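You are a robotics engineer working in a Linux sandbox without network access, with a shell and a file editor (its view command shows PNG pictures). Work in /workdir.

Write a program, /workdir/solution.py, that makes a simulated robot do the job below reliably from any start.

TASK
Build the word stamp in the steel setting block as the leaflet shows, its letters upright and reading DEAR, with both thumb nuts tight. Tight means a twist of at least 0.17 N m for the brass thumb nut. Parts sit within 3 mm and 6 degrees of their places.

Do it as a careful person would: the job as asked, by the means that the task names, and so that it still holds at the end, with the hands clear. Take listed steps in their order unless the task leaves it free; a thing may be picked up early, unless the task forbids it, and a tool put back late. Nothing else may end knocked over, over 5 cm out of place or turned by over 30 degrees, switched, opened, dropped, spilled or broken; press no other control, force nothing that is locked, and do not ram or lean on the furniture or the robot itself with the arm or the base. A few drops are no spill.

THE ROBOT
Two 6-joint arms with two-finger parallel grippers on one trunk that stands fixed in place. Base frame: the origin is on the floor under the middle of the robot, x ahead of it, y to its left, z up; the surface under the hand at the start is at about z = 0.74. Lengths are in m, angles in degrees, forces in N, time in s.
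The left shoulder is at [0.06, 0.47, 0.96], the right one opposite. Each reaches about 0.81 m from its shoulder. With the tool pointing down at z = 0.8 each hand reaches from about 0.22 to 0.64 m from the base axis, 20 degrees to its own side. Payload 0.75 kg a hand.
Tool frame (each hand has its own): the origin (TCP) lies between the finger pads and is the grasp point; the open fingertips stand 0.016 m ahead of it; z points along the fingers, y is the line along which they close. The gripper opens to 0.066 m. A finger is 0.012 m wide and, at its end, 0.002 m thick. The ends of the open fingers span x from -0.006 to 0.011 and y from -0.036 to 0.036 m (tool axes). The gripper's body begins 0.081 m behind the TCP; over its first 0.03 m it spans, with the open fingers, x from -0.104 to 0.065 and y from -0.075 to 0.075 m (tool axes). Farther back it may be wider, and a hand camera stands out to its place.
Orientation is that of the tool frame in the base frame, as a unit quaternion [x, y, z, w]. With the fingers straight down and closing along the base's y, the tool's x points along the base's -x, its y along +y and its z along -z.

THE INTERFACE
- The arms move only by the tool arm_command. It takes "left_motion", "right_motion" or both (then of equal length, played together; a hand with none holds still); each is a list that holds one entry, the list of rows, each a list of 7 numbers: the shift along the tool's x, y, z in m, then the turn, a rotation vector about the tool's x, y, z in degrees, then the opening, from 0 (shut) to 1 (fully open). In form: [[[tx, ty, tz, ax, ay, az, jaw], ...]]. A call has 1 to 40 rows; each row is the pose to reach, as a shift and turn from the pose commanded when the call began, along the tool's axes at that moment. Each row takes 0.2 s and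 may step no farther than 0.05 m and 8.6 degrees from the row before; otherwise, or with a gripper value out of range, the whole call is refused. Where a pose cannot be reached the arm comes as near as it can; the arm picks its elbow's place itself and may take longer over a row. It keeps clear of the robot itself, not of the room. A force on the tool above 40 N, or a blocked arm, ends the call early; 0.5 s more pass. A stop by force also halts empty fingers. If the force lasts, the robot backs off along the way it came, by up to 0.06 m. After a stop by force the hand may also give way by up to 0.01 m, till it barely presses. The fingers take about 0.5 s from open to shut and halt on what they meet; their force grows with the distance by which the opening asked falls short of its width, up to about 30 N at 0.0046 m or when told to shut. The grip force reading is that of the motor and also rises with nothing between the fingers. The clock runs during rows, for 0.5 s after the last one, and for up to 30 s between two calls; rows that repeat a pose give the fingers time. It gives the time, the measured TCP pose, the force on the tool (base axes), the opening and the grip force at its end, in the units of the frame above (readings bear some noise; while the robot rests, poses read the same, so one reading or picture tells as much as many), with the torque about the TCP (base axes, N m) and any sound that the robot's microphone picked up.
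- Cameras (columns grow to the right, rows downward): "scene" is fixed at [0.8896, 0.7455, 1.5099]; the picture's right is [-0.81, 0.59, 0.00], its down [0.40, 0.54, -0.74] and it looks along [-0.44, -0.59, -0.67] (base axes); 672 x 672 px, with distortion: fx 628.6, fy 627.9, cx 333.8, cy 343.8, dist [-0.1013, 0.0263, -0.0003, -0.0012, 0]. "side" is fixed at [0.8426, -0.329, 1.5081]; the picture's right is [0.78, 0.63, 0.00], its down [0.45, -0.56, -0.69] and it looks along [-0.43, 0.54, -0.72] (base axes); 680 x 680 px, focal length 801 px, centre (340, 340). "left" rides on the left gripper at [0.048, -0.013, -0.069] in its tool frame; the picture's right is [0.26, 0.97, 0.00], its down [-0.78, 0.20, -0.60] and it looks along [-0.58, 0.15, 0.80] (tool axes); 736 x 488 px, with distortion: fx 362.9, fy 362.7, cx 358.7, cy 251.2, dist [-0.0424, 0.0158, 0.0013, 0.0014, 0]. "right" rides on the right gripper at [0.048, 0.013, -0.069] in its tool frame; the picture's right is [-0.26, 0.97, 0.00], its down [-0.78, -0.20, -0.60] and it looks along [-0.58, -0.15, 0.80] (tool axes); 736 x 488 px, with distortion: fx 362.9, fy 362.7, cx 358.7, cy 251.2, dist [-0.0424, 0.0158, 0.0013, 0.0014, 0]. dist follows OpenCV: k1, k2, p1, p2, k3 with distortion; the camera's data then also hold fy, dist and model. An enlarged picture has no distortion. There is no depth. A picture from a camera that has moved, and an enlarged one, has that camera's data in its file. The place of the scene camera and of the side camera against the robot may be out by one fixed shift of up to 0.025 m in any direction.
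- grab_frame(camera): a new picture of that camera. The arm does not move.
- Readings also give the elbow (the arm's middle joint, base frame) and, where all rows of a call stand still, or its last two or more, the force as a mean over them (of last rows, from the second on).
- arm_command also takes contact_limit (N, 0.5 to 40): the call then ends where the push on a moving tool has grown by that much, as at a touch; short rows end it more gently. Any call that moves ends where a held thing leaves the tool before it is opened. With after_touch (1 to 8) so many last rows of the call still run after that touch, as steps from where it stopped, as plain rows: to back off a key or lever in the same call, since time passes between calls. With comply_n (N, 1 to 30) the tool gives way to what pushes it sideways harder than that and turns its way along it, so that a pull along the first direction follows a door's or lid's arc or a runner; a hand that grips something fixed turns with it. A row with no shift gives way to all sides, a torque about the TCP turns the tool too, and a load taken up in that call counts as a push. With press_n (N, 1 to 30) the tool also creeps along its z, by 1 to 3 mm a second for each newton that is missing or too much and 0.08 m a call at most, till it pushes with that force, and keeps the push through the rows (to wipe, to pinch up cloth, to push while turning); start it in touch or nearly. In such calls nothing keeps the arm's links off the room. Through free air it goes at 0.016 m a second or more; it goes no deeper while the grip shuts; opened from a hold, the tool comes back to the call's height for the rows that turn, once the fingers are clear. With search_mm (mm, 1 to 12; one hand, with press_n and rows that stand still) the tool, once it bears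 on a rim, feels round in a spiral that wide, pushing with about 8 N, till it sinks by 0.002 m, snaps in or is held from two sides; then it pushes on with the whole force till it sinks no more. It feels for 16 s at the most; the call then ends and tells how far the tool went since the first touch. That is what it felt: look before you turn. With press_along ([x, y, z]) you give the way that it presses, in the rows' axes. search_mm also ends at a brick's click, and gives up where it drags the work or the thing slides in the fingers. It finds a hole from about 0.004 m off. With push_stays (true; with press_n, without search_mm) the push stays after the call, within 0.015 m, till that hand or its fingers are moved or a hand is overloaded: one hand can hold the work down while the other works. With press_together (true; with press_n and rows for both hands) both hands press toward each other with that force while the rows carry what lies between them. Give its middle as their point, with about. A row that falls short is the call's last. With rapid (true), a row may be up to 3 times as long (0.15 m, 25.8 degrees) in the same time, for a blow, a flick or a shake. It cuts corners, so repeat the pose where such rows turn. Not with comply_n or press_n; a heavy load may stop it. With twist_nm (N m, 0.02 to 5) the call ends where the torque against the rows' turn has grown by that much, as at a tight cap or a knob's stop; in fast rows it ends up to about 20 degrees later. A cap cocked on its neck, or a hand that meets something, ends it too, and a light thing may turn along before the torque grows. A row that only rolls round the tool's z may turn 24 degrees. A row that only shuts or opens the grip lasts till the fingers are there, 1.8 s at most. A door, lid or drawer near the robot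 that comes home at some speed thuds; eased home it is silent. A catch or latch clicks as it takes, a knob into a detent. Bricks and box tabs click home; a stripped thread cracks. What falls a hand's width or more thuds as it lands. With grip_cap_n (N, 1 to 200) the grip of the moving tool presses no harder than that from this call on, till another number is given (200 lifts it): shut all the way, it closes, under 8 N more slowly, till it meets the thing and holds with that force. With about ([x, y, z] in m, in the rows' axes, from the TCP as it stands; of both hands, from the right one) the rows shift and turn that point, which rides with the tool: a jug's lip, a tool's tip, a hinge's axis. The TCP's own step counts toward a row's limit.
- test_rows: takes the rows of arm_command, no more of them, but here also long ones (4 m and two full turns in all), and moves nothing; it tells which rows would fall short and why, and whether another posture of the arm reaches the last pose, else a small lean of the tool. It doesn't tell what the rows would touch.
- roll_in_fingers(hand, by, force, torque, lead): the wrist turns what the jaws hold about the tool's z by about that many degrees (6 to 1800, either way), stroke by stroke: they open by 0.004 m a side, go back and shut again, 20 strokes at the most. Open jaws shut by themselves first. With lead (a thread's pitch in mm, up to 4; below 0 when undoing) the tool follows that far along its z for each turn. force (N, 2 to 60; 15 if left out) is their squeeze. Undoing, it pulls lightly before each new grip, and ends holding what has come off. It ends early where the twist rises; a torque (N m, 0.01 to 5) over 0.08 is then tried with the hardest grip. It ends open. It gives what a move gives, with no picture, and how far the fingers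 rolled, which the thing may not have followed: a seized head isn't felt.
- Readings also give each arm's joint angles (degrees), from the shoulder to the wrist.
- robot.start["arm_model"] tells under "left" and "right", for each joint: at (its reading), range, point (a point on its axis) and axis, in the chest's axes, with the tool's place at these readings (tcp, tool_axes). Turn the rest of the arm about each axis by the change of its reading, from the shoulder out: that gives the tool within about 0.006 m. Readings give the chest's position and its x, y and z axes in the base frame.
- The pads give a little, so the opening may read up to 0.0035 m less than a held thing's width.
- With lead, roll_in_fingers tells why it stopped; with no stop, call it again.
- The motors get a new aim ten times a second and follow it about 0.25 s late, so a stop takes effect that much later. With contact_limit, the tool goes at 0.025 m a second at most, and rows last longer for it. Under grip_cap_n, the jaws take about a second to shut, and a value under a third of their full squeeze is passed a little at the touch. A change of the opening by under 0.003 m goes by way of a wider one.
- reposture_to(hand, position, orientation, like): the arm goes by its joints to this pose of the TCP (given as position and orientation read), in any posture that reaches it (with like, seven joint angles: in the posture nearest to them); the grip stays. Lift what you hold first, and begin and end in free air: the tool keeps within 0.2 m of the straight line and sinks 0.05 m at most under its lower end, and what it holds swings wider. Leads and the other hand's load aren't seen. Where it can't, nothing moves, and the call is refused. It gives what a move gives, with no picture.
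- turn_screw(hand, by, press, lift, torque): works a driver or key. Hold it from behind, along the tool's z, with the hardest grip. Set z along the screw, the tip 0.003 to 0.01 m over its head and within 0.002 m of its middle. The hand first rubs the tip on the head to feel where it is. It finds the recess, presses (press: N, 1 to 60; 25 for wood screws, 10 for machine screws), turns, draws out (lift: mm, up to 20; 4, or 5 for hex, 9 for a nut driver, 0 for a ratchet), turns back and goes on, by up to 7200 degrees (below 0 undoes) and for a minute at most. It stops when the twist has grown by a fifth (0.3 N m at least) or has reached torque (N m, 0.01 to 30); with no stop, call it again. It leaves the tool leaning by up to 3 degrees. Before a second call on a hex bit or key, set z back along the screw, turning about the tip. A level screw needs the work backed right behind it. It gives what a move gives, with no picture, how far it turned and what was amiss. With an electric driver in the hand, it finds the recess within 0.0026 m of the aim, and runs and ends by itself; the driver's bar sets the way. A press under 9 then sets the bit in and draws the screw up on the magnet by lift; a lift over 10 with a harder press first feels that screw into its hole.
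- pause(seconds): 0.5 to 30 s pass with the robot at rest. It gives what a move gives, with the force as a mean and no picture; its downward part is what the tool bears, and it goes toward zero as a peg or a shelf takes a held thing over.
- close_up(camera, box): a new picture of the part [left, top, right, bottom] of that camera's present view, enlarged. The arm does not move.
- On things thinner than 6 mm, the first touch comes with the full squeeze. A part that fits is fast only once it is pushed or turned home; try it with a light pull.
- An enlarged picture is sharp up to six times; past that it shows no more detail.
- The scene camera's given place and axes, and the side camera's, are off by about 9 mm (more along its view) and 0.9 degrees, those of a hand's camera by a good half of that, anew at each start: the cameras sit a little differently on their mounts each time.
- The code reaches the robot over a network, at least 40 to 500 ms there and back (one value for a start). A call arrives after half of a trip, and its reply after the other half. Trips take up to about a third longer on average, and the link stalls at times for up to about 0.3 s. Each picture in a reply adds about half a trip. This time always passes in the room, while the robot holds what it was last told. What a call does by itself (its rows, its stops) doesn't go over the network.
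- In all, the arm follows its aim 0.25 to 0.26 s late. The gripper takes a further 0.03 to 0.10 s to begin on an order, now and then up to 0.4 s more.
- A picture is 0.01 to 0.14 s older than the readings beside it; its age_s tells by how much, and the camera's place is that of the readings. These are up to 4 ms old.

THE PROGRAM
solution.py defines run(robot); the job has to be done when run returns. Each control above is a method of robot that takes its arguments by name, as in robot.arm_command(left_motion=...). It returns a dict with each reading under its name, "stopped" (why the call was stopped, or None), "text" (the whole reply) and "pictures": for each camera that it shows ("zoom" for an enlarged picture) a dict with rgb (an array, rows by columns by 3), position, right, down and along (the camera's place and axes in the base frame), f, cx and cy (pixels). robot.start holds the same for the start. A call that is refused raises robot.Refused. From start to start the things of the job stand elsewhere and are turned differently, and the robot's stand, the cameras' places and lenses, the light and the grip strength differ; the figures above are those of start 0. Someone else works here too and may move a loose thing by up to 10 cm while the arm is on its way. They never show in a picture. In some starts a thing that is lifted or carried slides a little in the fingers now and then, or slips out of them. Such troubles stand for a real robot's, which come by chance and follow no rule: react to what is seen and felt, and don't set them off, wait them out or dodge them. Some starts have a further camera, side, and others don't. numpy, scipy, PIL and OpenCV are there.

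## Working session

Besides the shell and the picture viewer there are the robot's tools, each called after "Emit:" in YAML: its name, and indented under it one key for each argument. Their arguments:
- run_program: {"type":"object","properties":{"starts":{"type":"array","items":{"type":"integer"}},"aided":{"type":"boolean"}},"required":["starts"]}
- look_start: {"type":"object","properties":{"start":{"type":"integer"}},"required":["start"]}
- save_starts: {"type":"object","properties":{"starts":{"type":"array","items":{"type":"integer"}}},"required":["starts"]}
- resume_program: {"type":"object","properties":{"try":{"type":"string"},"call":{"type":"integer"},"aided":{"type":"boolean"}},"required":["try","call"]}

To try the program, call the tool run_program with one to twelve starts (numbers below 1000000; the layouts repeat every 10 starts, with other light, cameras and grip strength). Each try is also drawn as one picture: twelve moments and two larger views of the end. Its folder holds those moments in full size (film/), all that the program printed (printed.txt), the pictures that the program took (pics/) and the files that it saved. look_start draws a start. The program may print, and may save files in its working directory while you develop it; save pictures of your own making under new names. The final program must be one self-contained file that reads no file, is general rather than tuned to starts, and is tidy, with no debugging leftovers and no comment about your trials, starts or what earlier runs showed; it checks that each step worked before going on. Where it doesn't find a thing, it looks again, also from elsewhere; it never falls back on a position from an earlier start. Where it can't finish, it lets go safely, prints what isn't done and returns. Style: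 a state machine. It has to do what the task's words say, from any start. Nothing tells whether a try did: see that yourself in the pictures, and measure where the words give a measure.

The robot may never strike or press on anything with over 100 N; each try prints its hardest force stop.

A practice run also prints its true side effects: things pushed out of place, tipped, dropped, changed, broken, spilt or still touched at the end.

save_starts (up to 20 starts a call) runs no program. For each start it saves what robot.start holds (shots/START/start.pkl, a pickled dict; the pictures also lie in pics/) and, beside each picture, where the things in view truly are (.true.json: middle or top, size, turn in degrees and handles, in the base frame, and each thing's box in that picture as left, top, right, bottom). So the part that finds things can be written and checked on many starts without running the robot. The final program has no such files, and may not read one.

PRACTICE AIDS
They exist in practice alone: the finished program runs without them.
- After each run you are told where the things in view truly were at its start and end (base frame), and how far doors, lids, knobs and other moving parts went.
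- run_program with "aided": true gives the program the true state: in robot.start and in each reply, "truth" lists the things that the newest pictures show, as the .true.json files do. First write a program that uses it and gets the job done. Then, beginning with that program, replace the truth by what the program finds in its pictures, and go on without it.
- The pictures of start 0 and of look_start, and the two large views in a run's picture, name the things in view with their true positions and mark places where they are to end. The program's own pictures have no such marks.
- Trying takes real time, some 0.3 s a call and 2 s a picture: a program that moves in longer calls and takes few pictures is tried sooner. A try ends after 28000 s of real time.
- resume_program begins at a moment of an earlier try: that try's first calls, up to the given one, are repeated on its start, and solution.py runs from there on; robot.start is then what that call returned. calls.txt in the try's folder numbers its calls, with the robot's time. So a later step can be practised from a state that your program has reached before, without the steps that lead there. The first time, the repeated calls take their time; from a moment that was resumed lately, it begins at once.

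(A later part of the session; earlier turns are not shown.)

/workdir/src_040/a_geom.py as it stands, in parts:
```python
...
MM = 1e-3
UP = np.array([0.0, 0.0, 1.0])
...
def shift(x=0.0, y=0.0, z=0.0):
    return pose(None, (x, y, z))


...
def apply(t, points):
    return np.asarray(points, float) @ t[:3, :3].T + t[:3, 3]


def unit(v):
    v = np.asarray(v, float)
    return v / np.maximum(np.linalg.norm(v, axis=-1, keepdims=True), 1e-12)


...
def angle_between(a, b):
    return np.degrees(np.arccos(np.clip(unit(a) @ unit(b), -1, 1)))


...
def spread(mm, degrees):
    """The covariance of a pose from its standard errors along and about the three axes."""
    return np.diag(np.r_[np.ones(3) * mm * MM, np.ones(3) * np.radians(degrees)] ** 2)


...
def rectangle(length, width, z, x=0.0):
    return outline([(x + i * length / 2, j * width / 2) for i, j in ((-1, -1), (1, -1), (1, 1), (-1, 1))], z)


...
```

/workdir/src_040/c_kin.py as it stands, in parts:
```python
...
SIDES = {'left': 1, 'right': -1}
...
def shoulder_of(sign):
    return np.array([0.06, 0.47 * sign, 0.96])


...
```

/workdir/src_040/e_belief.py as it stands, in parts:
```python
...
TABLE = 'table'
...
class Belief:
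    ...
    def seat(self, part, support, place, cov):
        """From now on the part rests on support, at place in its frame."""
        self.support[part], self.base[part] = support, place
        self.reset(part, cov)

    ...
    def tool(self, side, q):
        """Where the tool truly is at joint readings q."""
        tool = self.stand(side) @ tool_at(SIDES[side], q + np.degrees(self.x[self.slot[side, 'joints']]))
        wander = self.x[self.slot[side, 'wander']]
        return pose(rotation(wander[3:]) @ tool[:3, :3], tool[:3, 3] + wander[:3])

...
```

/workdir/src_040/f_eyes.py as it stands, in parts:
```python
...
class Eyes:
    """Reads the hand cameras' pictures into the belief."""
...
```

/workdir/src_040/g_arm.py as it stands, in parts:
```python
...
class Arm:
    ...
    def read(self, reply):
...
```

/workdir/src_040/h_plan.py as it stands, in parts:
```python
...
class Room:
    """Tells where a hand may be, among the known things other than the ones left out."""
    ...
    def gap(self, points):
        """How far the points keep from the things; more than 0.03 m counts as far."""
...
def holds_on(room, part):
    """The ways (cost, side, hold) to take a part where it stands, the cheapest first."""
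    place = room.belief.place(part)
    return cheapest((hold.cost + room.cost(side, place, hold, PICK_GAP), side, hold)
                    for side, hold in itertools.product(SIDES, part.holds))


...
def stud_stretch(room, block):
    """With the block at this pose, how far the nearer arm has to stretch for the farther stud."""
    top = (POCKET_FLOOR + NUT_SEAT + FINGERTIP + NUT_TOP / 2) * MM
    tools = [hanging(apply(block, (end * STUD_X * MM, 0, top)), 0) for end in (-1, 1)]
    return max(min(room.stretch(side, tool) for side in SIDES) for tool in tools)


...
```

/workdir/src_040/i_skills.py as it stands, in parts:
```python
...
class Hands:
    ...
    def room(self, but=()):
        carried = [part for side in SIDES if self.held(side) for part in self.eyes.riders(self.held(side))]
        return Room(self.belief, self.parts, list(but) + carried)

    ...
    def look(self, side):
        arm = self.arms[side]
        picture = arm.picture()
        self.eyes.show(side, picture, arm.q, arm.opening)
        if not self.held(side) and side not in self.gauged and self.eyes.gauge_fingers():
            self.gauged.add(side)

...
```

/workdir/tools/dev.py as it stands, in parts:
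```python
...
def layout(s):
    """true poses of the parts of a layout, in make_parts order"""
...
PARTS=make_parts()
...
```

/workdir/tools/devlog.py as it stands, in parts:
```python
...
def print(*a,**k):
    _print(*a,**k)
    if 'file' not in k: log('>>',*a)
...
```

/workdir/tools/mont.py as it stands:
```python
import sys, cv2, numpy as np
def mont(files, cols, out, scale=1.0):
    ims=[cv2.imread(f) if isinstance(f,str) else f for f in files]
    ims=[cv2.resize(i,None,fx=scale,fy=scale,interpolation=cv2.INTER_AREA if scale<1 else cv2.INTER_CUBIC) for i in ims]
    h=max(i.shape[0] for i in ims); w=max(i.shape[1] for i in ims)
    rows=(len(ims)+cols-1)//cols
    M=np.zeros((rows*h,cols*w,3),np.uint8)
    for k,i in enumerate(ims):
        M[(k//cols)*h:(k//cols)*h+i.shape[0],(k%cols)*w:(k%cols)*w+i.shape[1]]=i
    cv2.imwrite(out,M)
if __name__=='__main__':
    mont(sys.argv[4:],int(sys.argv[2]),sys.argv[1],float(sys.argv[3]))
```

```bash
cd /workdir && for s in 110 112 116 120 114; do echo == $s; grep -A90 "      draw \[" runs/040_start$s/log.txt | awk '/draw \[/{print} /#/{l=$0} /haul/{print substr(l,4,75), substr($0,12,45)} /look/{exit}' | head -30 | cut -c1-150; done
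```

```text
== 110
      draw [-12.18  15.87   0.  ]
#54 t118 l arm_ xyz [480.2 104.2 774.3] F [ 7.8 -6.9  1.4] w 37.7 g 34  lag [-0.07 -1.46  0.02 -0.08  0.23  0.08] mis
#55 t120 l arm_ xyz [480.1 104.3 774.2] F [ 8.4 -8.7  8.4] w 37.7 g 33  lag [-0.18 -0.07  0.12 -0.02  0.73 -0.02] mis
#56 t121 l arm_ xyz [480.  104.4 774.3] F [ 10.8 -11.9   6.2] w 37.6 g 34  lag [-0.29  0.03 -0.06  0.01  1.43 -0.1 ] mis
#57 t122 l arm_ xyz [479.1 105.4 774. ] F [ 9.3 -9.3  4.7] w 37.9 g 33  lag [-0.36 -0.01 -0.04 -0.01  1.78 -0.04] mis
#58 t124 l arm_ xyz [475.4 108.9 774.2] F [ 9.7 -9.4 -2.4] w 37.9 g 33  lag [-0.45 -1.48  0.08  0.06  0.9   0.03] mis
#59 t125 l arm_ xyz [473.  111.1 774. ] F [  9.7 -10.2  -0.7] w 37.9 g 33  lag [-0.56 -1.45 -0.01  0.01  0.65  0.25] mis
#60 t126 l arm_ xyz [471.7 112.5 774.2] F [ 9.5 -9.9 -0.5] w 37.9 g 33  lag [-0.71 -1.41 -0.03  0.01  0.74  0.18] mis
#61 t128 l arm_ xyz [470.4 114.1 774.1] F [  9.5 -10.   -0.8] w 37.9 g 32  lag [-0.87 -1.35 -0.15  0.    0.9   0.05] mis
#62 t129 l arm_ xyz [469.4 115.2 774.1] F [  8.  -10.2  -0.9] w 37.9 g 34  lag [-1.04 -1.52  0.19 -0.11  0.75 -0.06] mis
#63 t130 l arm_ xyz [468.4 116.5 774. ] F [ 7.6 -9.6 -0.4] w 37.9 g 33  lag [-1.21 -1.52  0.19 -0.33  0.48 -0.03] mis
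#64 t131 l arm_ xyz [468.3 116.7 774. ] F [  6.6 -11.    0.3] w 37.5 g 32  lag [-1.48 -1.66  0.47 -0.55  0.07 -0.11] mis
#65 t133 l arm_ xyz [468.4 116.8 773.8] F [ 3.2 -8.   8.6] w 37.6 g 33  lag [-1.73 -0.02  0.02 -0.85  0.24 -0.02] mis
#66 t134 l arm_ xyz [468.4 116.8 773.8] F [-0.2 -7.2  7.8] w 37.6 g 33  lag [-1.98 -0.04  0.05 -1.15  0.39  0.06] mis
#67 t135 l arm_ xyz [468.3 116.8 773.8] F [ 0.4 -7.9  5.9] w 37.6 g 33  lag [-2.29 -0.   -0.01 -1.32  0.59  0.03] mis
#68 t137 l arm_ xyz [468.4 116.9 773.8] F [  2.9 -11.5   6.1] w 37.6 g 33  lag [-2.57 -0.   -0.02 -1.49  0.8   0.02] mis
#69 t138 l arm_ xyz [468.6 118.5 773.7] F [-0.5 -9.2  5.7] w 37.6 g 33  lag [-2.87 -0.04  0.06 -1.21  0.7  -0.14] mis
== 112
      draw [-31.73  24.35   0.  ]
#57 t114 l arm_ xyz [477.3  67.1 772.1] F [ 11.8 -12.5   0. ] w 37.8 g 31  lag [ 0.05 -1.57  0.11 -0.24  0.44  0.06] mis
#58 t115 l arm_ xyz [475.9  68.4 772.2] F [ 12.  -11.4  -0.9] w 37.8 g 30  lag [ 0.13 -1.35 -0.29 -0.35  0.89  0.09] mis
#59 t116 l arm_ xyz [474.2  69.8 772.2] F [ 8.4 -8.5 -3. ] w 37.8 g 31  lag [ 0.08 -1.63  0.26 -0.08  0.71 -0.2 ] mis
#60 t117 l arm_ xyz [472.5  71.2 772.1] F [ 12.7 -11.7  -0.6] w 37.8 g 31  lag [ 0.02 -1.87  0.73  0.18  0.08 -0.42] mis
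#61 t118 l arm_ xyz [472.   71.6 772.2] F [ 10.7 -10.7  -0.6] w 37.8 g 31  lag [-0.02 -1.82  0.67  0.46 -0.06 -0.42] mis
#62 t120 l arm_ xyz [471.8  71.7 772.3] F [ 7.8 -7.  -2.1] w 37.8 g 31  lag [ 0.06 -1.93  0.92  0.38 -0.35 -0.28] mis
#63 t121 l arm_ xyz [471.7  71.8 772.3] F [10.  -8.4  1. ] w 37.8 g 31  lag [ 0.15 -1.49  0.05  0.3   0.26 -0.15] mis
#64 t122 l arm_ xyz [471.7  71.8 772.3] F [ 9.5 -7.4  5.1] w 37.8 g 31  lag [ 0.27  0.02 -0.1   0.1   1.06  0.04] mis
#65 t123 l arm_ xyz [471.4  72.3 772.3] F [11.8 -9.9  5.5] w 37.8 g 31  lag [ 0.37 -0.04  0.03  0.03  1.56  0.09] mis
#66 t124 l arm_ xyz [469.   74.1 772. ] F [10.8 -8.5  5.2] w 37.8 g 31  lag [ 0.4  -0.18  0.25 -0.05  1.17 -0.07] mis
#67 t125 l arm_ xyz [466.4  76.2 772. ] F [ 9.9 -7.9 -1.4] w 37.8 g 31  lag [ 0.41 -1.73  0.47  0.01  0.44 -0.24] mis
#68 t127 l arm_ xyz [465.3  76.9 772.2] F [10.4 -9.5  0.3] w 37.8 g 31  lag [ 0.43 -1.7   0.49  0.08  0.25 -0.36] mis
#69 t128 l arm_ xyz [465.2  77.  772.2] F [ 11.7 -11.1  -1.2] w 37.8 g 31  lag [ 0.47 -1.88  0.85  0.16 -0.01 -0.47] mis
#70 t129 l arm_ xyz [465.   77.1 772.3] F [ 9.6 -6.7 -2.3] w 37.8 g 31  lag [ 0.5  -1.65  0.41  0.24  0.18 -0.52] mis
#71 t130 l arm_ xyz [464.9  77.2 772.2] F [ 6.6 -4.3  5.2] w 37.8 g 31  lag [ 0.58 -0.04  0.04  0.2   0.79 -0.5 ] mis
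#72 t131 l arm_ xyz [463.9  78.1 772.2] F [ 4.  -1.3  3.4] w 37.8 g 31  lag [ 0.65 -0.03  0.03  0.16  1.07 -0.32] mis
#73 t133 l arm_ xyz [460.6  80.1 772. ] F [ 12.2 -10.7  -1.4] w 37.8 g 31  lag [ 0.63 -1.38 -0.19  0.12  0.89 -0.07] mis
#74 t134 l arm_ xyz [458.3  81.8 772.3] F [ 11.3 -10.3  -0.2] w 37.8 g 31  lag [ 0.66 -1.47  0.08  0.1   0.66  0.19] mis
#75 t135 l arm_ xyz [456.5  82.8 772.1] F [12.2 -9.3 -0.6] w 37.8 g 31  lag [ 0.67 -1.68  0.47  0.09  0.25  0.41] mis
#76 t136 l arm_ xyz [456.2  83.  772.1] F [12.2 -9.7 -1.7] w 37.8 g 31  lag [ 0.68 -1.87  0.85  0.2  -0.12  0.49] mis
#77 t137 l arm_ xyz [455.5  83.2 772.2] F [ 9.5 -6.5 -1.9] w 37.8 g 31  lag [ 0.66 -1.52  0.18  0.33  0.17  0.43] mis
#78 t139 l arm_ xyz [455.6  83.3 772.2] F [ 7.6 -4.3  7.5] w 37.8 g 30  lag [ 0.68 -0.05  0.11  0.47  0.72  0.39] mis
#79 t140 l arm_ xyz [455.5  83.3 772.2] F [10.2 -7.2  5.8] w 37.8 g 31  lag [ 0.68 -0.03  0.07  0.6   1.3   0.34] mis
#80 t141 l arm_ xyz [454.   84.1 772.1] F [ 6.8 -4.2  4.3] w 37.8 g 31  lag [ 0.68 -0.14  0.29  0.61  1.19  0.02] mis
#81 t142 l arm_ xyz [450.7  85.8 772. ] F [10.9 -8.4 -2.1] w 37.8 g 31  lag [ 0.72 -1.61  0.33  0.23  0.5  -0.1 ] mis
#82 t143 l arm_ xyz [449.   87.  772.2] F [11.2 -9.  -1.3] w 37.8 g 31  lag [ 0.74 -1.37 -0.08  0.01  0.67 -0.18] mis
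#83 t145 l arm_ xyz [447.4  88.1 772.1] F [10.2 -9.5 -1.1] w 37.8 g 30  lag [ 0.72 -1.57  0.31 -0.21  0.44 -0.06] mis
#84 t146 l arm_ xyz [446.3  88.7 772.5] F [ 10.7 -10.3  -1. ] w 37.8 g 31  lag [ 0.44 -1.46  0.16  0.09  0.46 -0.2 ] mis
== 116
      draw [-31.73  24.35   0.  ]
#102 t192 l arm_ xyz [473.1  82.3 777.7] F [ 9.9 -9.1 -0.5] w 37.5 g 33  lag [ 0.1  -1.87  0.77 -0.03 -0.02  0.29] mis
#103 t193 l arm_ xyz [473.   82.4 777.7] F [12.1 -9.3 -1.3] w 37.5 g 33  lag [ 0.17 -1.69  0.41 -0.16  0.23  0.52] mis
#104 t195 l arm_ xyz [472.8  82.4 777.7] F [11.  -8.6 -2.4] w 37.5 g 33  lag [ 0.24 -1.79  0.61 -0.31  0.27  0.73] mis
#105 t196 l arm_ xyz [472.3  82.5 777.8] F [10.9 -9.5 -1.4] w 37.5 g 33  lag [ 0.15 -1.56  0.19 -0.06  0.68  0.69] mis
#106 t197 l arm_ xyz [471.8  82.8 777.8] F [10.5 -8.6  4.4] w 37.5 g 33  lag [ 0.13 -0.14  0.22  0.04  0.99  0.66] mis
#107 t198 l arm_ xyz [469.7  84.3 777.7] F [10.8 -9.2 -0.8] w 37.5 g 33  lag [ 0.14 -1.67  0.39  0.02  0.56  0.37] mis
#108 t200 l arm_ xyz [468.8  85.2 777.8] F [ 11.6 -10.3  -1.1] w 37.5 g 32  lag [ 0.2  -1.77  0.62 -0.09  0.24  0.21] mis
#109 t201 l arm_ xyz [468.7  85.5 777.8] F [ 9.1 -7.2 -2.4] w 37.5 g 33  lag [ 0.24 -1.63  0.34 -0.14  0.51 -0.02] mis
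#110 t202 l arm_ xyz [468.6  85.5 777.7] F [ 2.9 -3.3  2.9] w 37.5 g 33  lag [ 0.27 -0.23  0.41 -0.19  0.76 -0.26] mis
#111 t204 l arm_ xyz [468.5  85.5 777.7] F [ 7.2 -7.1  4. ] w 37.4 g 33  lag [ 0.3  -0.24  0.42 -0.24  1.   -0.4 ] mis
#112 t205 l arm_ xyz [467.2  86.3 777.5] F [ 3.3 -2.6  2.7] w 37.4 g 33  lag [ 0.27 -0.33  0.57 -0.12  0.69 -0.54] mis
#113 t206 l arm_ xyz [466.7  87.1 777.5] F [ 11.2 -10.    0.3] w 37.4 g 33  lag [ 0.31 -1.8   0.64 -0.12  0.45 -0.27] mis
#114 t208 l arm_ xyz [466.2  87.6 777.5] F [11.1 -9.4 -1.1] w 37.7 g 32  lag [ 0.33 -1.76  0.56 -0.11  0.37  0.  ] mis
#115 t209 l arm_ xyz [465.8  87.8 777.6] F [ 9.9 -8.1 -2.2] w 37.7 g 33  lag [ 0.34 -1.8   0.68 -0.1   0.21  0.27] mis
#116 t210 l arm_ xyz [465.3  88.2 777.6] F [ 8.9 -7.9 -2.5] w 37.7 g 33  lag [ 0.34 -1.57  0.22 -0.07  0.52  0.56] mis
#117 t212 l arm_ xyz [464.5  88.9 777.9] F [ 6.2 -6.4 -4. ] w 37.8 g 33  lag [ 0.33 -1.62  0.39  0.05  0.46  0.53] mis
#118 t213 l arm_ xyz [464.   89.3 777.9] F [10.5 -8.3 -1.9] w 37.8 g 33  lag [ 0.32 -1.8   0.75  0.15  0.12  0.41] mis
#119 t214 l arm_ xyz [464.1  89.4 777.7] F [10.7 -8.1 -1.2] w 37.7 g 33  lag [ 0.26 -1.81  0.73  0.41  0.01  0.31] mis
#120 t216 l arm_ xyz [464.1  89.5 777.7] F [ 6.2 -5.1 -3.2] w 37.7 g 33  lag [ 0.3  -1.83  0.77  0.4  -0.19  0.25] mis
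#121 t217 l arm_ xyz [464.   89.6 777.7] F [ 9.7 -8.   0.3] w 37.7 g 33  lag [ 0.33 -1.46  0.03  0.33  0.46  0.27] mis
#122 t218 l arm_ xyz [462.9  89.9 777.5] F [ 3.9 -2.4  2.3] w 37.7 g 33  lag [ 0.35 -0.01 -0.04  0.22  0.93  0.18] mis
#123 t220 l arm_ xyz [461.9  90.7 777.5] F [ 4.6 -4.6  1.3] w 37.5 g 33  lag [ 0.37 -0.15  0.25  0.19  1.01  0.16] mis
#124 t221 l arm_ xyz [459.4  92.6 777.4] F [11.1 -8.9 -1.3] w 37.5 g 33  lag [ 0.37 -1.63  0.31  0.17  0.49  0.01] mis
#125 t222 l arm_ xyz [458.5  93.5 777.4] F [10.  -9.  -0.7] w 37.5 g 33  lag [ 0.36 -1.6   0.28  0.23  0.54 -0.1 ] mis
#126 t224 l arm_ xyz [457.2  94.5 777.5] F [10.5 -9.1 -2.3] w 37.5 g 33  lag [ 0.34 -1.5   0.11  0.27  0.66 -0.09] mis
#127 t225 l arm_ xyz [455.6  95.5 777.4] F [11.  -8.9 -1.6] w 37.5 g 33  lag [ 0.31 -1.46  0.02  0.3   0.84 -0.04] mis
#128 t226 l arm_ xyz [454.7  96.3 777.4] F [ 8.9 -6.9 -3. ] w 37.5 g 33  lag [ 0.32 -1.67  0.45  0.29  0.67  0.11] mis
#129 t227 l arm_ xyz [454.3  96.5 777.3] F [ 9.1 -7.9 -2.2] w 37.5 g 34  lag [ 0.32 -1.92  0.93  0.28  0.17  0.21] mis
#130 t229 l arm_ xyz [454.2  96.7 777.3] F [10.8 -8.5 -1.5] w 37.6 g 33  lag [ 0.34 -1.96  1.03  0.26 -0.38  0.32] mis
== 120
      draw [-17.32  10.     0.  ]
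#59 t118 l arm_ xyz [479.3 103.7 774.4] F [10.1 -8.4  0.3] w 37.9 g 33  lag [ 0.18 -1.59  0.24 -0.    0.2   0.14] mis
#60 t119 l arm_ xyz [478.9 104.2 774.9] F [11.1 -9.4 -1. ] w 37.9 g 33  lag [ 0.3  -1.4  -0.04 -0.07  0.74  0.32] mis
#61 t120 l arm_ xyz [477.8 104.7 774.7] F [ 4.3 -2.6  4.4] w 37.9 g 33  lag [ 0.32 -0.02  0.03  0.04  1.05  0.18] mis
#62 t121 l arm_ xyz [476.  105.9 774.7] F [10.1 -7.4 -1.6] w 37.9 g 33  lag [ 0.36 -1.51  0.14  0.09  0.95 -0.08] mis
#63 t122 l arm_ xyz [473.4 107.7 774.4] F [11.6 -8.6  0. ] w 37.9 g 33  lag [ 0.33 -1.64  0.37  0.34  0.33 -0.33] mis
#64 t124 l arm_ xyz [472.3 108.3 774.7] F [12.  -8.3 -0.5] w 37.9 g 33  lag [ 0.4  -1.52  0.19  0.33  0.43 -0.19] mis
#65 t125 l arm_ xyz [471.  108.9 774.7] F [10.7 -7.3 -1.5] w 37.9 g 33  lag [ 0.51 -1.49  0.15  0.19  0.52  0.06] mis
#66 t126 l arm_ xyz [469.2 109.9 774.6] F [12.5 -8.4 -0.5] w 37.9 g 33  lag [ 0.64 -1.46  0.07 -0.06  0.53  0.38] mis
#67 t127 l arm_ xyz [467.6 111.1 774.7] F [11.2 -8.1 -1.1] w 37.9 g 33  lag [ 0.81 -1.45  0.08 -0.31  0.52  0.76] mis
#68 t128 l arm_ xyz [466.5 111.8 774.6] F [11.9 -8.   0. ] w 37.9 g 32  lag [ 0.8  -1.35 -0.12  0.03  0.96  0.29] mis
#69 t129 l arm_ xyz [464.7 112.4 774.5] F [10.1 -7.1  5.6] w 37.7 g 33  lag [ 0.73 -0.05  0.13  0.44  0.94 -0.26] mis
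#70 t131 l arm_ xyz [462.4 113.8 774.6] F [ 9.5 -7.  -2.2] w 37.7 g 33  lag [ 0.73 -1.56  0.32  0.66  0.43 -0.41] mis
== 114
      draw [-28.28  28.28   0.  ]
#62 t141 l arm_ xyz [498.8  82.1 777.4] F [ 9.7 -8.1 -4.5] w 37.9 g 21  lag [ 0.08 -1.83  0.71  0.06 -1.38 -0.15] mis
#63 t143 l arm_ xyz [498.4  82.4 777.4] F [ 9.3 -7.8 -3.5] w 37.9 g 21  lag [-0.   -1.62  0.28  0.19 -1.08 -0.47] mis
#64 t144 l arm_ xyz [498.1  83.1 778.4] F [ 6.2 -4.9 -4.7] w 37.9 g 21  lag [ 0.11 -1.66  0.53 -0.15 -1.19 -0.31] mis
#65 t146 l arm_ xyz [498.1  83.  778.7] F [ 3.1 -3.6 -3.9] w 37.9 g 21  lag [ 0.02 -1.95  1.22  0.01 -1.74 -0.46] mis
#66 t147 l arm_ xyz [498.7  82.8 778.2] F [ 8.4 -5.9 -4.3] w 37.9 g 21  lag [-0.04 -1.77  0.75  0.13 -1.65 -0.5 ] mis
#67 t149 l arm_ xyz [498.7  82.6 777.4] F [-0.9 -0.4  0.7] w 37.9 g 21  lag [-0.04 -0.05 -0.01 -0.04 -0.9  -0.44] mis
#68 t150 l arm_ xyz [497.3  83.2 778.5] F [-1.8  1.  -1.5] w 37.9 g 21  lag [-0.04 -0.1   0.32 -0.26 -1.02 -0.27] mis
#69 t152 l arm_ xyz [497.5  83.5 777.6] F [ 11.6 -11.   -5.4] w 37.9 g 21  lag [-0.09 -1.88  0.86 -0.12 -1.16 -0.31] mis
#70 t153 l arm_ xyz [497.5  83.5 778. ] F [ 5.8 -6.1 -5.2] w 37.9 g 21  lag [-0.17 -1.84  0.86  0.01 -1.35 -0.38] mis
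#71 t155 l arm_ xyz [497.5  83.5 777.8] F [ 9.4 -7.5 -3.8] w 37.9 g 21  lag [-0.24 -1.74  0.62  0.13 -1.28 -0.35] mis
#72 t156 l arm_ xyz [497.6  83.5 777.2] F [ 6.1 -5.3  1.1] w 37.9 g 21  lag [-0.22 -0.29  0.45 -0.03 -0.98 -0.12] mis
#73 t158 l arm_ xyz [497.6  83.6 777.2] F [ 3.9 -4.2  0.1] w 37.9 g 21  lag [-0.2  -0.26  0.4  -0.18 -0.66  0.12] mis
#74 t160 l arm_ xyz [496.8  84.1 777.4] F [ 0.5 -0.9 -0.4] w 37.9 g 21  lag [-0.25 -0.32  0.58 -0.17 -0.77  0.21] mis
#75 t161 l arm_ xyz [496.4  84.4 778.4] F [ 6.6 -5.7 -3.2] w 37.9 g 21  lag [-0.3  -2.03  1.31 -0.12 -1.58  0.24] mis
#76 t163 l arm_ xyz [497.2  84.7 778.3] F [ 3.4 -5.5 -3.2] w 37.9 g 21  lag [-0.27 -2.05  1.34 -0.09 -2.16  0.05] mis
#77 t164 l arm_ xyz [497.4  83.7 778.4] F [-2.3  0.8 -5.1] w 37.9 g 21  lag [-0.33 -1.95  1.15 -0.21 -2.44  0.08] mis
#78 t166 l arm_ xyz [497.5  83.5 777. ] F [-9.5  5.9  0.7] w 37.9 g 21  lag [-0.32 -0.11  0.05 -0.4  -1.68  0.2 ] mis
#79 t168 l arm_ xyz [497.5  83.6 777.1] F [ 0.2 -1.7 -0.7] w 37.9 g 21  lag [-0.29 -0.03 -0.1  -0.6  -0.85  0.34] mis
#80 t169 l arm_ xyz [496.2  84.6 779.6] F [-4.5  2.2 -1.8] w 37.9 g 21  lag [-0.33 -0.03  0.43 -0.56 -1.22  0.4 ] mis
#81 t171 l arm_ xyz [496.6  84.4 778.1] F [ 7.2 -7.2 -5. ] w 37.9 g 21  lag [-0.44 -1.92  1.05 -0.31 -1.48 -0.04] mis
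#82 t172 l arm_ xyz [496.6  84.6 778.3] F [ 8.5 -8.9 -5.3] w 37.9 g 21  lag [-0.53 -1.5   0.23 -0.11 -1.12 -0.33] mis
#83 t174 l arm_ xyz [496.4  84.6 778.1] F [-1.8 -0.7 -1. ] w 37.9 g 21  lag [-0.61 -0.09  0.26 -0.03 -0.79 -0.31] mis
#84 t175 l arm_ xyz [495.7  86.  779.1] F [-4.3  1.1 -3.1] w 37.9 g 21  lag [-0.5  -0.14  0.54 -0.25 -1.2   0.01] mis
#85 t177 l arm_ xyz [496.4  85.7 779. ] F [ 6.9 -7.1 -2.9] w 37.9 g 21  lag [-0.55 -1.95  1.3  -0.14 -1.71 -0.09] mis
#86 t179 l arm_ xyz [496.9  85.7 777. ] F [ 3.9 -4.   4.6] w 37.9 g 21  lag [-0.58 -0.36  0.58 -0.06 -1.44 -0.01] mis
#87 t180 l arm_ xyz [496.5  85.8 777.2] F [-5.7  1.6 -1.9] w 37.9 g 21  lag [-0.61 -0.26  0.41 -0.1  -1.22  0.09] mis
#88 t182 l arm_ xyz [496.3  85.8 777.6] F [ 3.3 -4.  -5.3] w 37.9 g 21  lag [-0.64 -1.73  0.55 -0.13 -1.12  0.19] mis
#89 t183 l arm_ xyz [496.2  85.8 778. ] F [  9.6 -10.5  -4.2] w 37.9 g 21  lag [-0.66 -1.71  0.6  -0.16 -1.08  0.29] mis
#90 t185 l arm_ xyz [495.9  85.9 777.2] F [ 2.8 -5.  -1.5] w 37.9 g 21  lag [-0.69 -0.17  0.23 -0.22 -0.66  0.52] mis
```

```bash
cd /workdir && cat tools/dev.py exp/t_plan3.py tools/build.py tools/ed.py tools/brief.py
```

```text
import sys,json,pickle,glob,time,os
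sys.path.insert(0,'/workdir/tools')
from mont import mont
for f in sorted(glob.glob('/workdir/src/[a-z]_*.py')): exec(compile(open(f).read(),f,'exec'))
np.set_printoptions(precision=2,suppress=True,linewidth=170)
def loadpic(base):
    d=json.load(open(base+'.json')); d['rgb']=cv2.imread(base+'.png')[:,:,::-1]; return Picture(d)
def loadpk(f):
    d=pickle.load(open(f,'rb')); return Picture(d['pic']),d['r']
def truepose(x,y,yaw,z=0.74): return shift(x,y,z)@turn('z',yaw)
def draw(pic,items,scale=1,others=(),img=None):
    im=cv2.resize(pic.rgb[:,:,::-1].astype(np.uint8),None,fx=scale,fy=scale,interpolation=cv2.INTER_CUBIC) if img is None else img
    im=np.ascontiguousarray(im)
    for shape,place in items:
        e=Edges(pic,shape,place,others,3,piece_px=7)
        if not e.count: continue
        g,w=e.match(np.zeros(e.count),1.0)
        for p,ww in zip(e.origin,w):
            cv2.circle(im,tuple(int(round(v*16)) for v in (p+.5)*scale-.5),16,(0,255,0) if ww>0.15 else (255,0,255),-1,cv2.LINE_AA,4)
    return im
def overlay(eyes,scale=1):
    B=eyes.belief; im=draw(eyes.picture,[(eyes.fingers,B.between(eyes.camera,eyes.side)[0])],scale)
    for p in eyes.parts:
        if B.knows(p): im=draw(eyes.picture,[(p.look.shape,B.between(eyes.camera,p)[0])],scale,eyes.screens(B,[p]),im)
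    return im
def P6(v): return pose_of(np.r_[np.array(v[:3])*MM,np.radians(v[3:6])])
def S6(T): return step_of(T)*[1e3,1e3,1e3,57.296,57.296,57.296]
def toolof(r,side): return pose(Rotation.from_quat(r[side+'_orientation']).as_matrix(),r[side+'_position'])
NAMES={'steel setting block':0,'letter frame':1,'red stamp handle':2,'letter block':3,'brass thumb nut':7,'stamp leaflet':9}
def layout(s):
    """true poses of the parts of a layout, in make_parts order"""
    best={}
    for st in (s%10,s%10+10):
        for f in sorted(glob.glob(f'/workdir/shots/{st}/pics/*.true.json')):
            T=json.load(open(f))['things']
            for n,i in NAMES.items():
                L=[truepose(*t['centre'][:2],t['yaw']) for t in T if t['name']==n]
                if len(L)>len(best.get(i,[])): best[i]=L
    return [t for i in sorted(best) for t in best[i]]
def errors(eyes,truth):
    out=[]
    for i,p in enumerate(eyes.parts):
        if not eyes.belief.knows(p): out.append('--'); continue
        if i>=len(truth): out.append('(%.3f,%.3f,%.0f)'%(*eyes.belief.place(p)[:2,3],yaw_of(eyes.belief.place(p)))); continue
        T=eyes.belief.place(p); c=[truth[7],truth[8]] if i in(7,8) else [truth[i]]
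        t=min(c,key=lambda t:np.linalg.norm((t-T)[:3,3])); d=(T-t)[:3,3]*1e3
        out.append('%.1f,%.1f,%.0f'%(d[0],d[1],wrap(yaw_of(T)-yaw_of(t),p.look.period)))
    return ' | '.join(out)
PARTS=make_parts()
def restore(run,n):
    """Eyes as they were just after look n of a run (before tracking)"""
    d=pickle.load(open(f'{run}/v{n:03d}.pkl','rb')); ix=lambda k:PARTS[k] if isinstance(k,int) else k
    E=Eyes(PARTS,{}); B=E.belief; B.x,B.cov,B.joints=d['x'],d['cov'],d['joints']
    B.support={ix(k):ix(v) for k,v in d['support'].items()}; B.base={ix(k):v for k,v in d['base'].items()}
    f=sorted((x for x in glob.glob(f'{run}/pics/*.json') if '/000_' not in x and 'true' not in x),key=lambda x:int(os.path.basename(x).split('_')[0]))[looks(run).index(n)]
    E.show(d['side'],loadpic(f[:-5]),B.joints[d['side']],d['opening']); E.bare=np.unpackbits(d['bare'])[:E.bare.size].reshape(E.bare.shape)>0
    E.truth=d['truth']; return E
def looks(run): return sorted(int(os.path.basename(f)[1:-4]) for f in glob.glob(run+'/v*.pkl'))
def load_state(run,name):
    """(eyes, dump) at the start of a state"""
    d=pickle.load(open(f'{run}/{name}.pkl','rb')); ix=lambda k:PARTS[k] if isinstance(k,int) else k
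    E=Eyes(PARTS,{}); B=E.belief; B.x,B.cov,B.joints=d['x'],d['cov'],d['joints']
    B.support={ix(k):ix(v) for k,v in d['support'].items()}; B.base={ix(k):v for k,v in d['base'].items()}
    E.bare=np.unpackbits(d['bare'])[:E.bare.size].reshape(E.bare.shape)>0
    return E,d
exec(open('/workdir/tools/dev.py').read())
for s in range(10):
    T=layout(s); E=Eyes(PARTS,{}); B=E.belief; E.bare[:]=True
    for p,t in zip(PARTS,T): B.seat(p,TABLE,shift(z=-.74)@t,spread(0,0))
    if len(T)<10: print('no leaflet')
    block,frame,handle=PARTS[:3]
    B.seat(frame,block,shift(z=.01),spread(0,0))
    t=time.time(); room=Room(B,PARTS,[block,frame]); o=stud_stretch(room,B.place(block)); way=plan_draw(E,room,block) if o>.581 else np.zeros(3)
    print(s,'over %.1f'%(o*1e3),None if way is None else way*1e3,'%.1fs'%(time.time()-t),end=' ')
    if way is None:
        way=plan_draw(E,Room(B,PARTS,PARTS[:7]),block); print('later',way*1e3,end=' ')
    B.nudge(block,shift(*way)@B.place(block),spread(0,0)); print('-> %.0f'%(stud_stretch(room,B.place(block))*1e3),end=' ')
    for i,p in enumerate(PARTS[3:7]): B.seat(p,frame,shift((i-1.5)*.0215,0,-.0031),spread(0,0))
    B.seat(handle,frame,shift(z=.0279),spread(0,0))
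    for end in(-1,1):
        t=time.time(); room=Room(B,PARTS,PARTS[7:9]); m=plan_screwing(room,PARTS[7],frame,shift(end*.054,0,.0376))
        print(m and (m.side,np.round(room.sector(m.side,B.place(frame)@m.place,m.hold)).tolist()),'%.1fs'%(time.time()-t),end=' ')
    print()
"""build.py [last_letter] [extra files...] : concatenates src parts (up to last_letter) and extras into solution.py"""
import sys,glob,os
last=sys.argv[1] if len(sys.argv)>1 else 'z'
text=''.join(open(f).read() for f in sorted(glob.glob('/workdir/src/[a-z]_*.py')) if os.path.basename(f)[0]<=last)
for f in sys.argv[2:]: text+='\n\n'+open(f).read()
compile(text,'solution.py','exec'); open('/workdir/solution.py','w').write(text); print(len(text.splitlines()),'lines')
def sub(f,a,b):
    f='/workdir/src/'+f if '/' not in f else f
    s=open(f).read(); assert s.count(a)==1,(f,s.count(a),a); open(f,'w').write(s.replace(a,b))
def cut(f,a,b,new):
    """replace from the start of a to the start of b"""
    f='/workdir/src/'+f if '/' not in f else f
    s=open(f).read(); i=s.index(a); j=s.index(b,i) if b else len(s); open(f,'w').write(s[:i]+new+s[j:])
"""brief.py run [from] [to]: condensed log"""
import sys,re
L=open(sys.argv[1]+'/log.txt').read().split('\n'); a=int(sys.argv[2]) if len(sys.argv)>2 else 0; b=int(sys.argv[3]) if len(sys.argv)>3 else 10**9
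n=0; last=''; out=[]
def sq(s): return re.sub(r'\s+',' ',s).replace('[ ','[').replace(' ]',']').strip()
for l in L:
    m=re.match(r'\s+#(\d+) t(\d+) (\w) (\w+) xyz (\[.*?\]) F (\[.*?\]) w (\S+) g (\S+) ?(.*)',l)
    if m: n=int(m[1])
    if not a<=n<=b: continue
    if m:
        F=[float(v) for v in m[6][1:-1].split()]
        out.append('#%s%s F%.0f w%s %s'%(m[1],m[3],F[2],m[7],m[9][:70]))
    elif l.strip().startswith('off '):
        v=[float(x) for x in re.findall(r'-?\d+\.\d*',l)]
        t=' (%.1f %.1f %.1f|%.1f)'%(v[0],v[1],v[2],v[5])
        if out and not out[-1].endswith(t): out[-1]+=t
    elif 'trim' in l: out[-1]+=' T'
    elif 'centred' in l: out[-1]+=' C'+sq(l)[7:]
    else: out.append('\n'+sq(l)+'\n' if l.startswith('==') or '!!' in l else '\n'+sq(l))
print(re.sub(r'\n\s*;?\s*\n','\n','; '.join(out)).replace('; \n','\n'))
```

```bash
cd /workdir && cat > exp/t_rad.py <<'E'
exec(open('/workdir/tools/dev.py').read())
ims=[]
for s in range(10):
    T=layout(s); E=Eyes(PARTS,{}); B=E.belief; E.bare[:]=True
    for p,t in zip(PARTS,T): B.seat(p,TABLE,shift(z=-.74)@t,spread(0,0))
    block,frame,handle=PARTS[:3]
    B.seat(frame,block,shift(z=.01),spread(0,0))
    place=B.place(block); room=Room(B,PARTS,[block,frame])
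    rim = apply(place, [np.add(a, share * np.subtract(b, a)) * MM for a, b in rectangle(160, 62, 8) for share in np.linspace(0, 1, 20)])
    out=[]
    for side in SIDES:
        h=unit((shoulder_of(SIDES[side])-place[:3,3])*(1,1,0))
        free=0
        while free<.1 and room.gap(rim+h*free)>3e-3: free+=.002
        hs=[(c,hh) for c,sd,hh in holds_on(Room(B,PARTS,[frame]),frame) if sd==side]
        out.append('%s free %.0f far@20,40: %.0f %.0f hold %s'%(side,free*1e3,*[stud_stretch(room,shift(*h*l)@place)*1e3 for l in(.02,.04)],'%.1f lean %.0f x %.0f'%(hs[0][0],angle_between(hs[0][1].tool[:3,2],-UP),hs[0][1].tool[0,3]*1e3) if hs else None))
    print(s,'%.0f'%(stud_stretch(room,place)*1e3),' | '.join(out))
    im=np.full((400,500,3),255,np.uint8)
    for p,t in zip(PARTS,T):
        c=apply(t,p.look.corners); px=np.c_[(0.6-c[:,1])*600,(0.72-c[:,0])*600].astype(np.int32)
        cv2.polylines(im,[cv2.convexHull(px)],True,(0,0,0)); cv2.putText(im,p.name.split()[-1][:3],tuple(int(v) for v in px.mean(0)),0,.35,(0,0,255))
    cv2.putText(im,str(s),(5,20),0,.7,(255,0,0)); ims.append(im)
cv2.imwrite('view/lay.png',np.vstack([np.hstack(ims[i:i+4]+[np.full((400,500,3),255,np.uint8)]*(4-len(ims[i:i+4]))) for i in(0,4,8)]))
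E
python exp/t_rad.py
```

```text
0 587 left free 52 far@20,40: 568 548 hold 0.0 lean 0 x 1 | right free 100 far@20,40: 591 595 hold None
1 575 left free 58 far@20,40: 555 535 hold 0.0 lean 0 x 1 | right free 62 far@20,40: 579 584 hold None
2 620 left free 52 far@20,40: 600 580 hold 0.0 lean 0 x 1 | right free 26 far@20,40: 618 598 hold 2.0 lean 30 x 27
3 625 left free 72 far@20,40: 605 585 hold 0.2 lean 10 x -3 | right free 82 far@20,40: 606 586 hold 1.2 lean 30 x 7
4 626 left free 100 far@20,40: 606 586 hold 0.0 lean 0 x -1 | right free 100 far@20,40: 628 625 hold None
5 550 left free 42 far@20,40: 530 510 hold 0.0 lean 0 x 1 | right free 36 far@20,40: 554 558 hold None
6 621 left free 100 far@20,40: 601 581 hold 0.0 lean 0 x 1 | right free 100 far@20,40: 624 627 hold None
7 609 left free 100 far@20,40: 589 591 hold 2.3 lean 30 x 27 | right free 80 far@20,40: 610 611 hold 0.6 lean 20 x -5
8 507 left free 30 far@20,40: 487 467 hold 0.0 lean 0 x 1 | right free 100 far@20,40: 513 520 hold None
9 533 left free 100 far@20,40: 513 493 hold 0.0 lean 0 x 1 | right free 68 far@20,40: 537 541 hold None
```

View /workdir/view/lay.png

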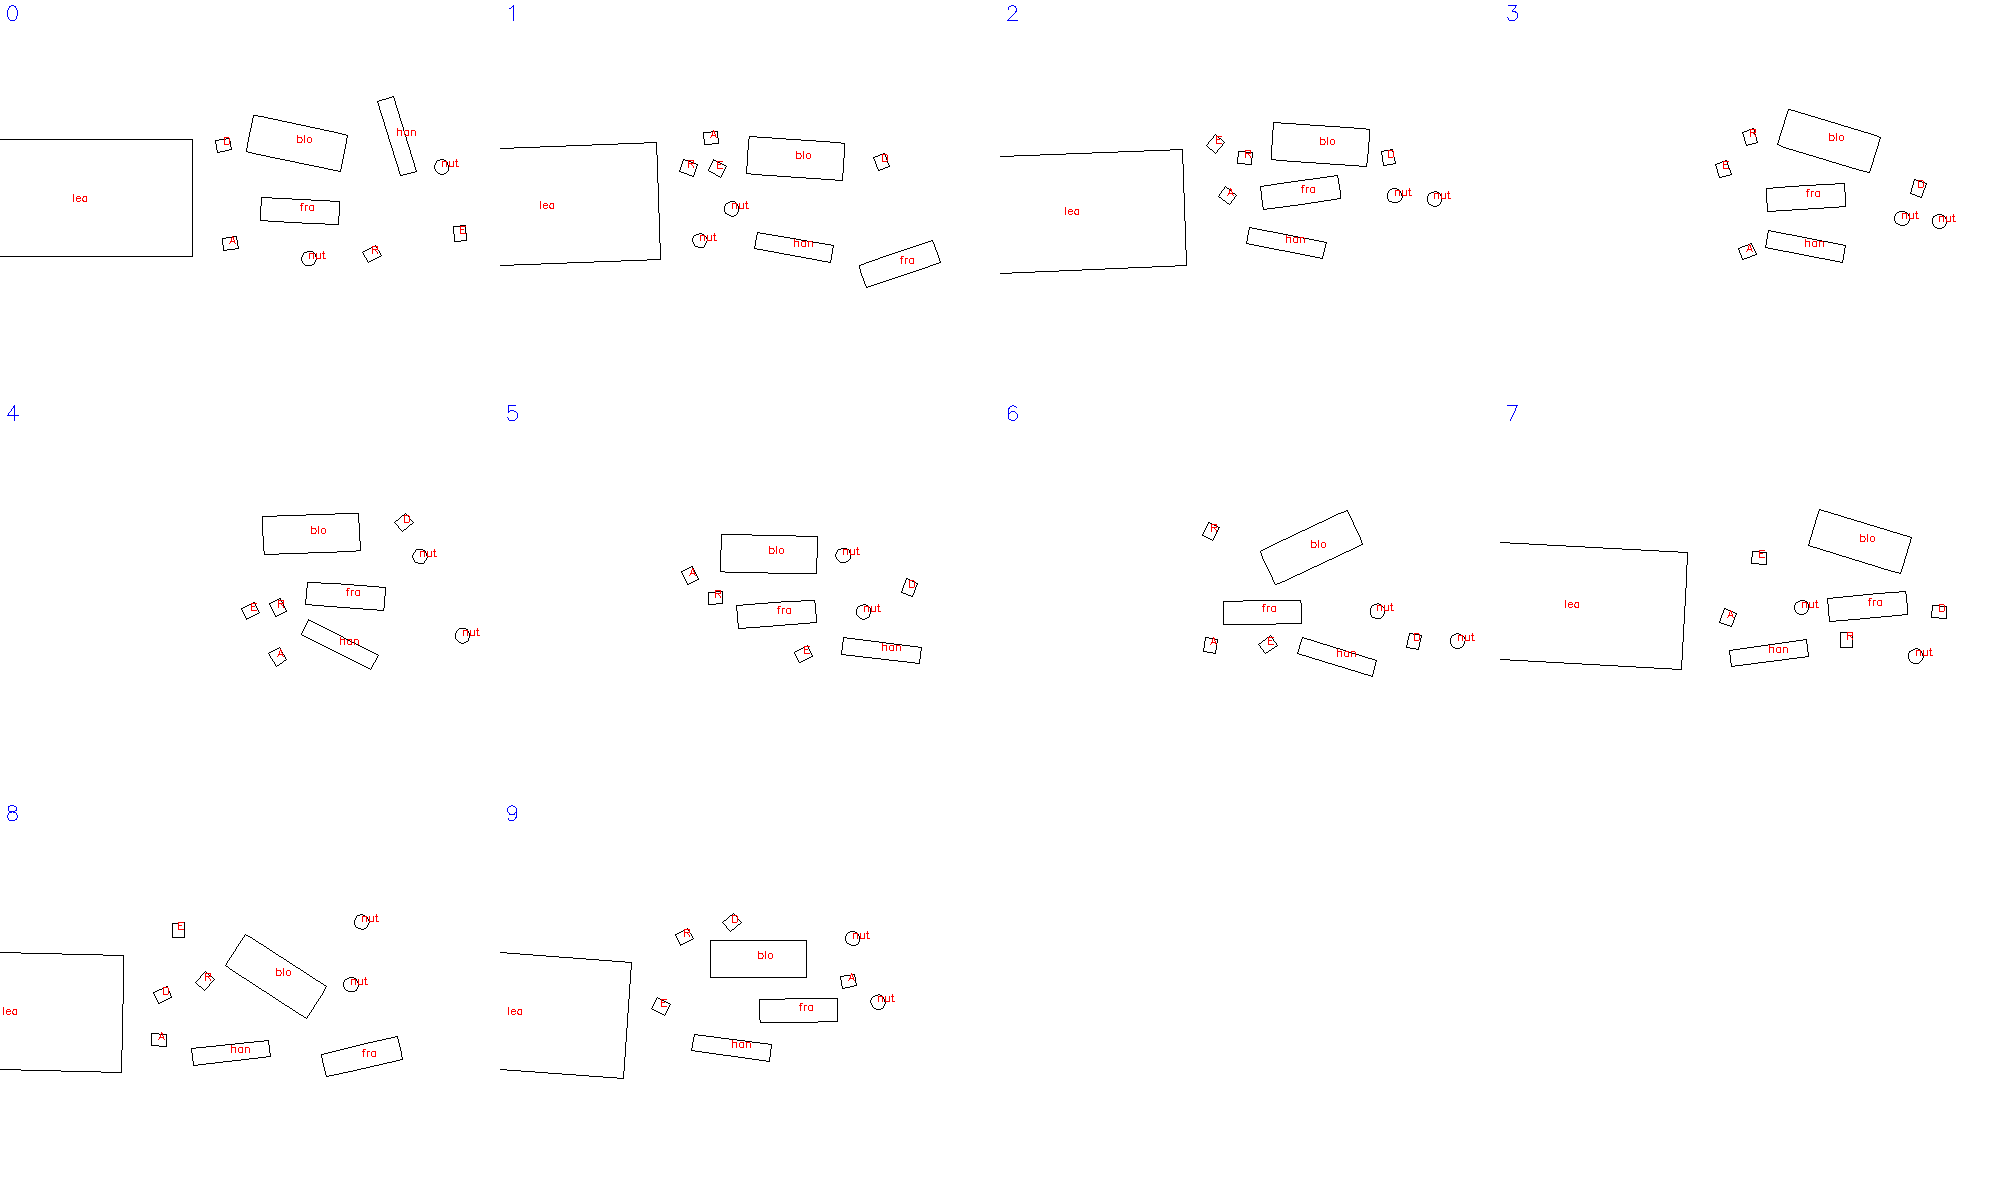

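```bash
cd /workdir && for s in 110 113 114 119 116; do echo == $s; grep -E "roll\*|^>>|wound" runs/040_start$s/log.txt | awk '/second nut is run down/{f=1} f' | cut -c1-150 | head -48; done
```

```text
== 110
== 113
== 114
== 119
== 116
>> The second nut is run down.
      wound h 1.31 gap -0.99 handle frame [-2.52  0.07 28.2   0.23 -2.02  0.39] block [465.03 116.77 115.88]
      roll* q5 -32 twist 0.049 T 0.035 Fz 0 h 1.3 lvl -1.4 astray [ 0.7 -0.8  0.1] lag [-1.67 -0.01] 
      roll* q5 -66 twist 0.054 T 0.083 Fz 0 h 1.3 lvl -1.4 astray [ 0.2 -0.   0.6] lag [-1.1  -0.99] 
      roll* q5 -98 twist 0.236 T 0.315 Fz 2 h 1.3 lvl -1.4 astray [-0.   0.8  0.5] lag [-0.48 -1.09] 
>> The second nut is made snug.
      wound h 1.93 gap 3.09 handle frame [-2.64  0.1  28.39  0.19 -1.85  0.38] block [465.24 115.89 115.79]
      roll* q5 119 twist 0.051 T 0.076 Fz 10 h 1.9 lvl -4.4 astray [ 0.5  0.6 -4. ] lag [-0.09 -0.1 ] 
      roll* q5 80 twist 0.019 T 0.066 Fz 11 h 1.9 lvl -4.4 astray [ 0.2 -0.9 -4.5] lag [-0.   -0.36] 
      roll* q5 42 twist 0.078 T 0.043 Fz 10 h 1.9 lvl -4.4 astray [-1.  -1.9 -4.6] lag [ 0.06 -0.51] 
      roll* q5 2 twist 0.054 T 0.022 Fz 11 h 1.9 lvl -4.4 astray [-2.4 -1.5 -4.7] lag [ 0.02 -0.45] 
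      roll* q5 -37 twist 0.038 T 0.027 Fz 9 h 1.9 lvl -4.4 astray [-2.9 -1.  -4.9] lag [-0.02 -0.41] 
      roll* q5 -76 twist 0.030 T 0.033 Fz 10 h 1.9 lvl -4.4 astray [-3.1  0.1 -5.3] lag [-0.1  -0.35] 
      roll* q5 -115 twist 0.016 T 0.063 Fz 8 h 1.9 lvl -4.4 astray [-2.7  1.4 -5.4] lag [-0.02 -0.52] 
      roll* q5 -153 twist 0.039 T 0.024 Fz 8 h 1.9 lvl -4.4 astray [-1.7  1.7 -5.4] lag [-0.11 -0.36] 
      wound h 1.12 gap 2.28 handle frame [-2.64  0.1  28.39  0.21 -1.85  0.37] block [465.11 115.89 115.82]
      roll* q5 119 twist 0.009 T 0.032 Fz 8 h 1.1 lvl -2.3 astray [-0.5  0.7 -1.3] lag [-0.48 -0.29] 
      roll* q5 80 twist 0.016 T 0.033 Fz 10 h 1.1 lvl -2.3 astray [-0.6 -0.5 -1.5] lag [-0.44 -0.09] 
      roll* q5 41 twist 0.056 T 0.042 Fz 8 h 1.1 lvl -2.3 astray [-1.5 -1.5 -1.7] lag [-0.26 -0.41] 
      roll* q5 2 twist 0.015 T 0.031 Fz 7 h 1.1 lvl -2.3 astray [-2.1 -1.8 -3.3] lag [-0.2  -0.52] 
      roll* q5 -37 twist 0.021 T 0.073 Fz 10 h 1.1 lvl -2.3 astray [-2.7 -1.4 -3.8] lag [-0.25 -0.43] 
      roll* q5 -76 twist 0.025 T 0.083 Fz 9 h 1.1 lvl -2.3 astray [-3.2 -0.3 -3.7] lag [-0.26 -0.46] 
      roll* q5 -115 twist 0.022 T 0.035 Fz 5 h 1.1 lvl -2.3 astray [-2.9  1.1 -4.1] lag [-0.37 -0.39] 
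      roll* q5 -153 twist 0.021 T 0.034 Fz 2 h 1.1 lvl -2.3 astray [-1.7  1.9 -4.2] lag [-0.47 -0.45] 
      wound h 0.16 gap 1.31 handle frame [-2.64  0.1  28.4   0.21 -1.84  0.37] block [465.06 115.85 115.81]
      roll* q5 119 twist 0.054 T 0.058 Fz 4 h 0.2 lvl -3.7 astray [-0.8  0.6 -1.8] lag [-0.33 -0.3 ] 
      roll* q5 80 twist 0.058 T 0.086 Fz 10 h 0.2 lvl -3.7 astray [-0.6 -0.5 -2.2] lag [-0.28 -0.2 ] 
      roll* q5 41 twist 0.016 T 0.075 Fz 10 h 0.2 lvl -3.7 astray [-1.5 -1.6 -2.9] lag [-0.14 -0.51] 
      roll* q5 2 twist 0.046 T 0.063 Fz 9 h 0.2 lvl -3.7 astray [-2.1 -1.9 -3.8] lag [-0.19 -0.39] 
      roll* q5 -36 twist 0.096 T 0.087 Fz 7 h 0.2 lvl -3.7 astray [-3.  -1.5 -4. ] lag [-0.27 -0.35] 
      roll* q5 -76 twist 0.049 T 0.047 Fz 5 h 0.2 lvl -3.7 astray [-3.7 -0.3 -4.2] lag [-0.28 -0.51] 
      roll* q5 -114 twist 0.051 T 0.103 Fz 5 h 0.2 lvl -3.7 astray [-3.6  0.8 -4.4] lag [-0.41 -0.34] 
      roll* q5 -152 twist 0.103 T 0.152 Fz 4 h 0.2 lvl -3.7 astray [-2.5  1.9 -4.3] lag [-0.55 -0.31] 
      wound h -0.47 gap 0.66 handle frame [-2.64  0.1  28.41  0.22 -1.84  0.37] block [465.03 115.85 115.8 ]
      roll* q5 120 twist 0.187 T 0.251 Fz 6 h -0.5 lvl -3.8 astray [-2.1  1.  -1.4] lag [-0.46 -0.24] 
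      roll* q5 82 twist 0.181 T 0.208 Fz 12 h -0.5 lvl -3.8 astray [-7.3  0.  -2.9] lag [-0.52 -0.27] 
>> screw: the hand was pushed off the first nut
      wound h -0.24 gap 0.79 handle frame [-2.61  0.1  28.46  0.27 -1.77  0.35] block [465.08 115.78 115.69]
      roll* q5 120 twist 0.176 T 0.250 Fz 9 h -0.2 lvl -5.6 astray [-3.7  1.1 -3.5] lag [-0.07 -0.23] 
      roll* q5 81 twist 0.117 T 0.211 Fz 14 h -0.2 lvl -5.6 astray [-11.    0.2  -3.9] lag [-0.18 -0.12] 
>> screw: the hand was pushed off the first nut
      wound h -0.21 gap 0.75 handle frame [-2.6   0.09 28.48  0.32 -1.73  0.35] block [465.17 115.72 115.59]
      roll* q5 119 twist 0.052 T 0.144 Fz 7 h -0.2 lvl -6.1 astray [-4.8  0.8 -4.3] lag [-0.14 -0.18] 
      roll* q5 81 twist 0.117 T 0.206 Fz 13 h -0.2 lvl -6.1 astray [-10.7   0.2  -4.5] lag [-0.18 -0.15] 
>> screw: the hand was pushed off the first nut
      wound h 0.17 gap 1.14 handle frame [-2.6   0.09 28.48  0.31 -1.73  0.35] block [466.27 116.12 114.49]
      roll* q5 126 twist 0.000 T -0.039 Fz -1 h 0.2 lvl -4.8 astray [-2.7  1.4 -3.2] lag [-0.16 -0.12] stopped in row 14 (left hand): the torque grew 
>> The first nut is tightened.
```

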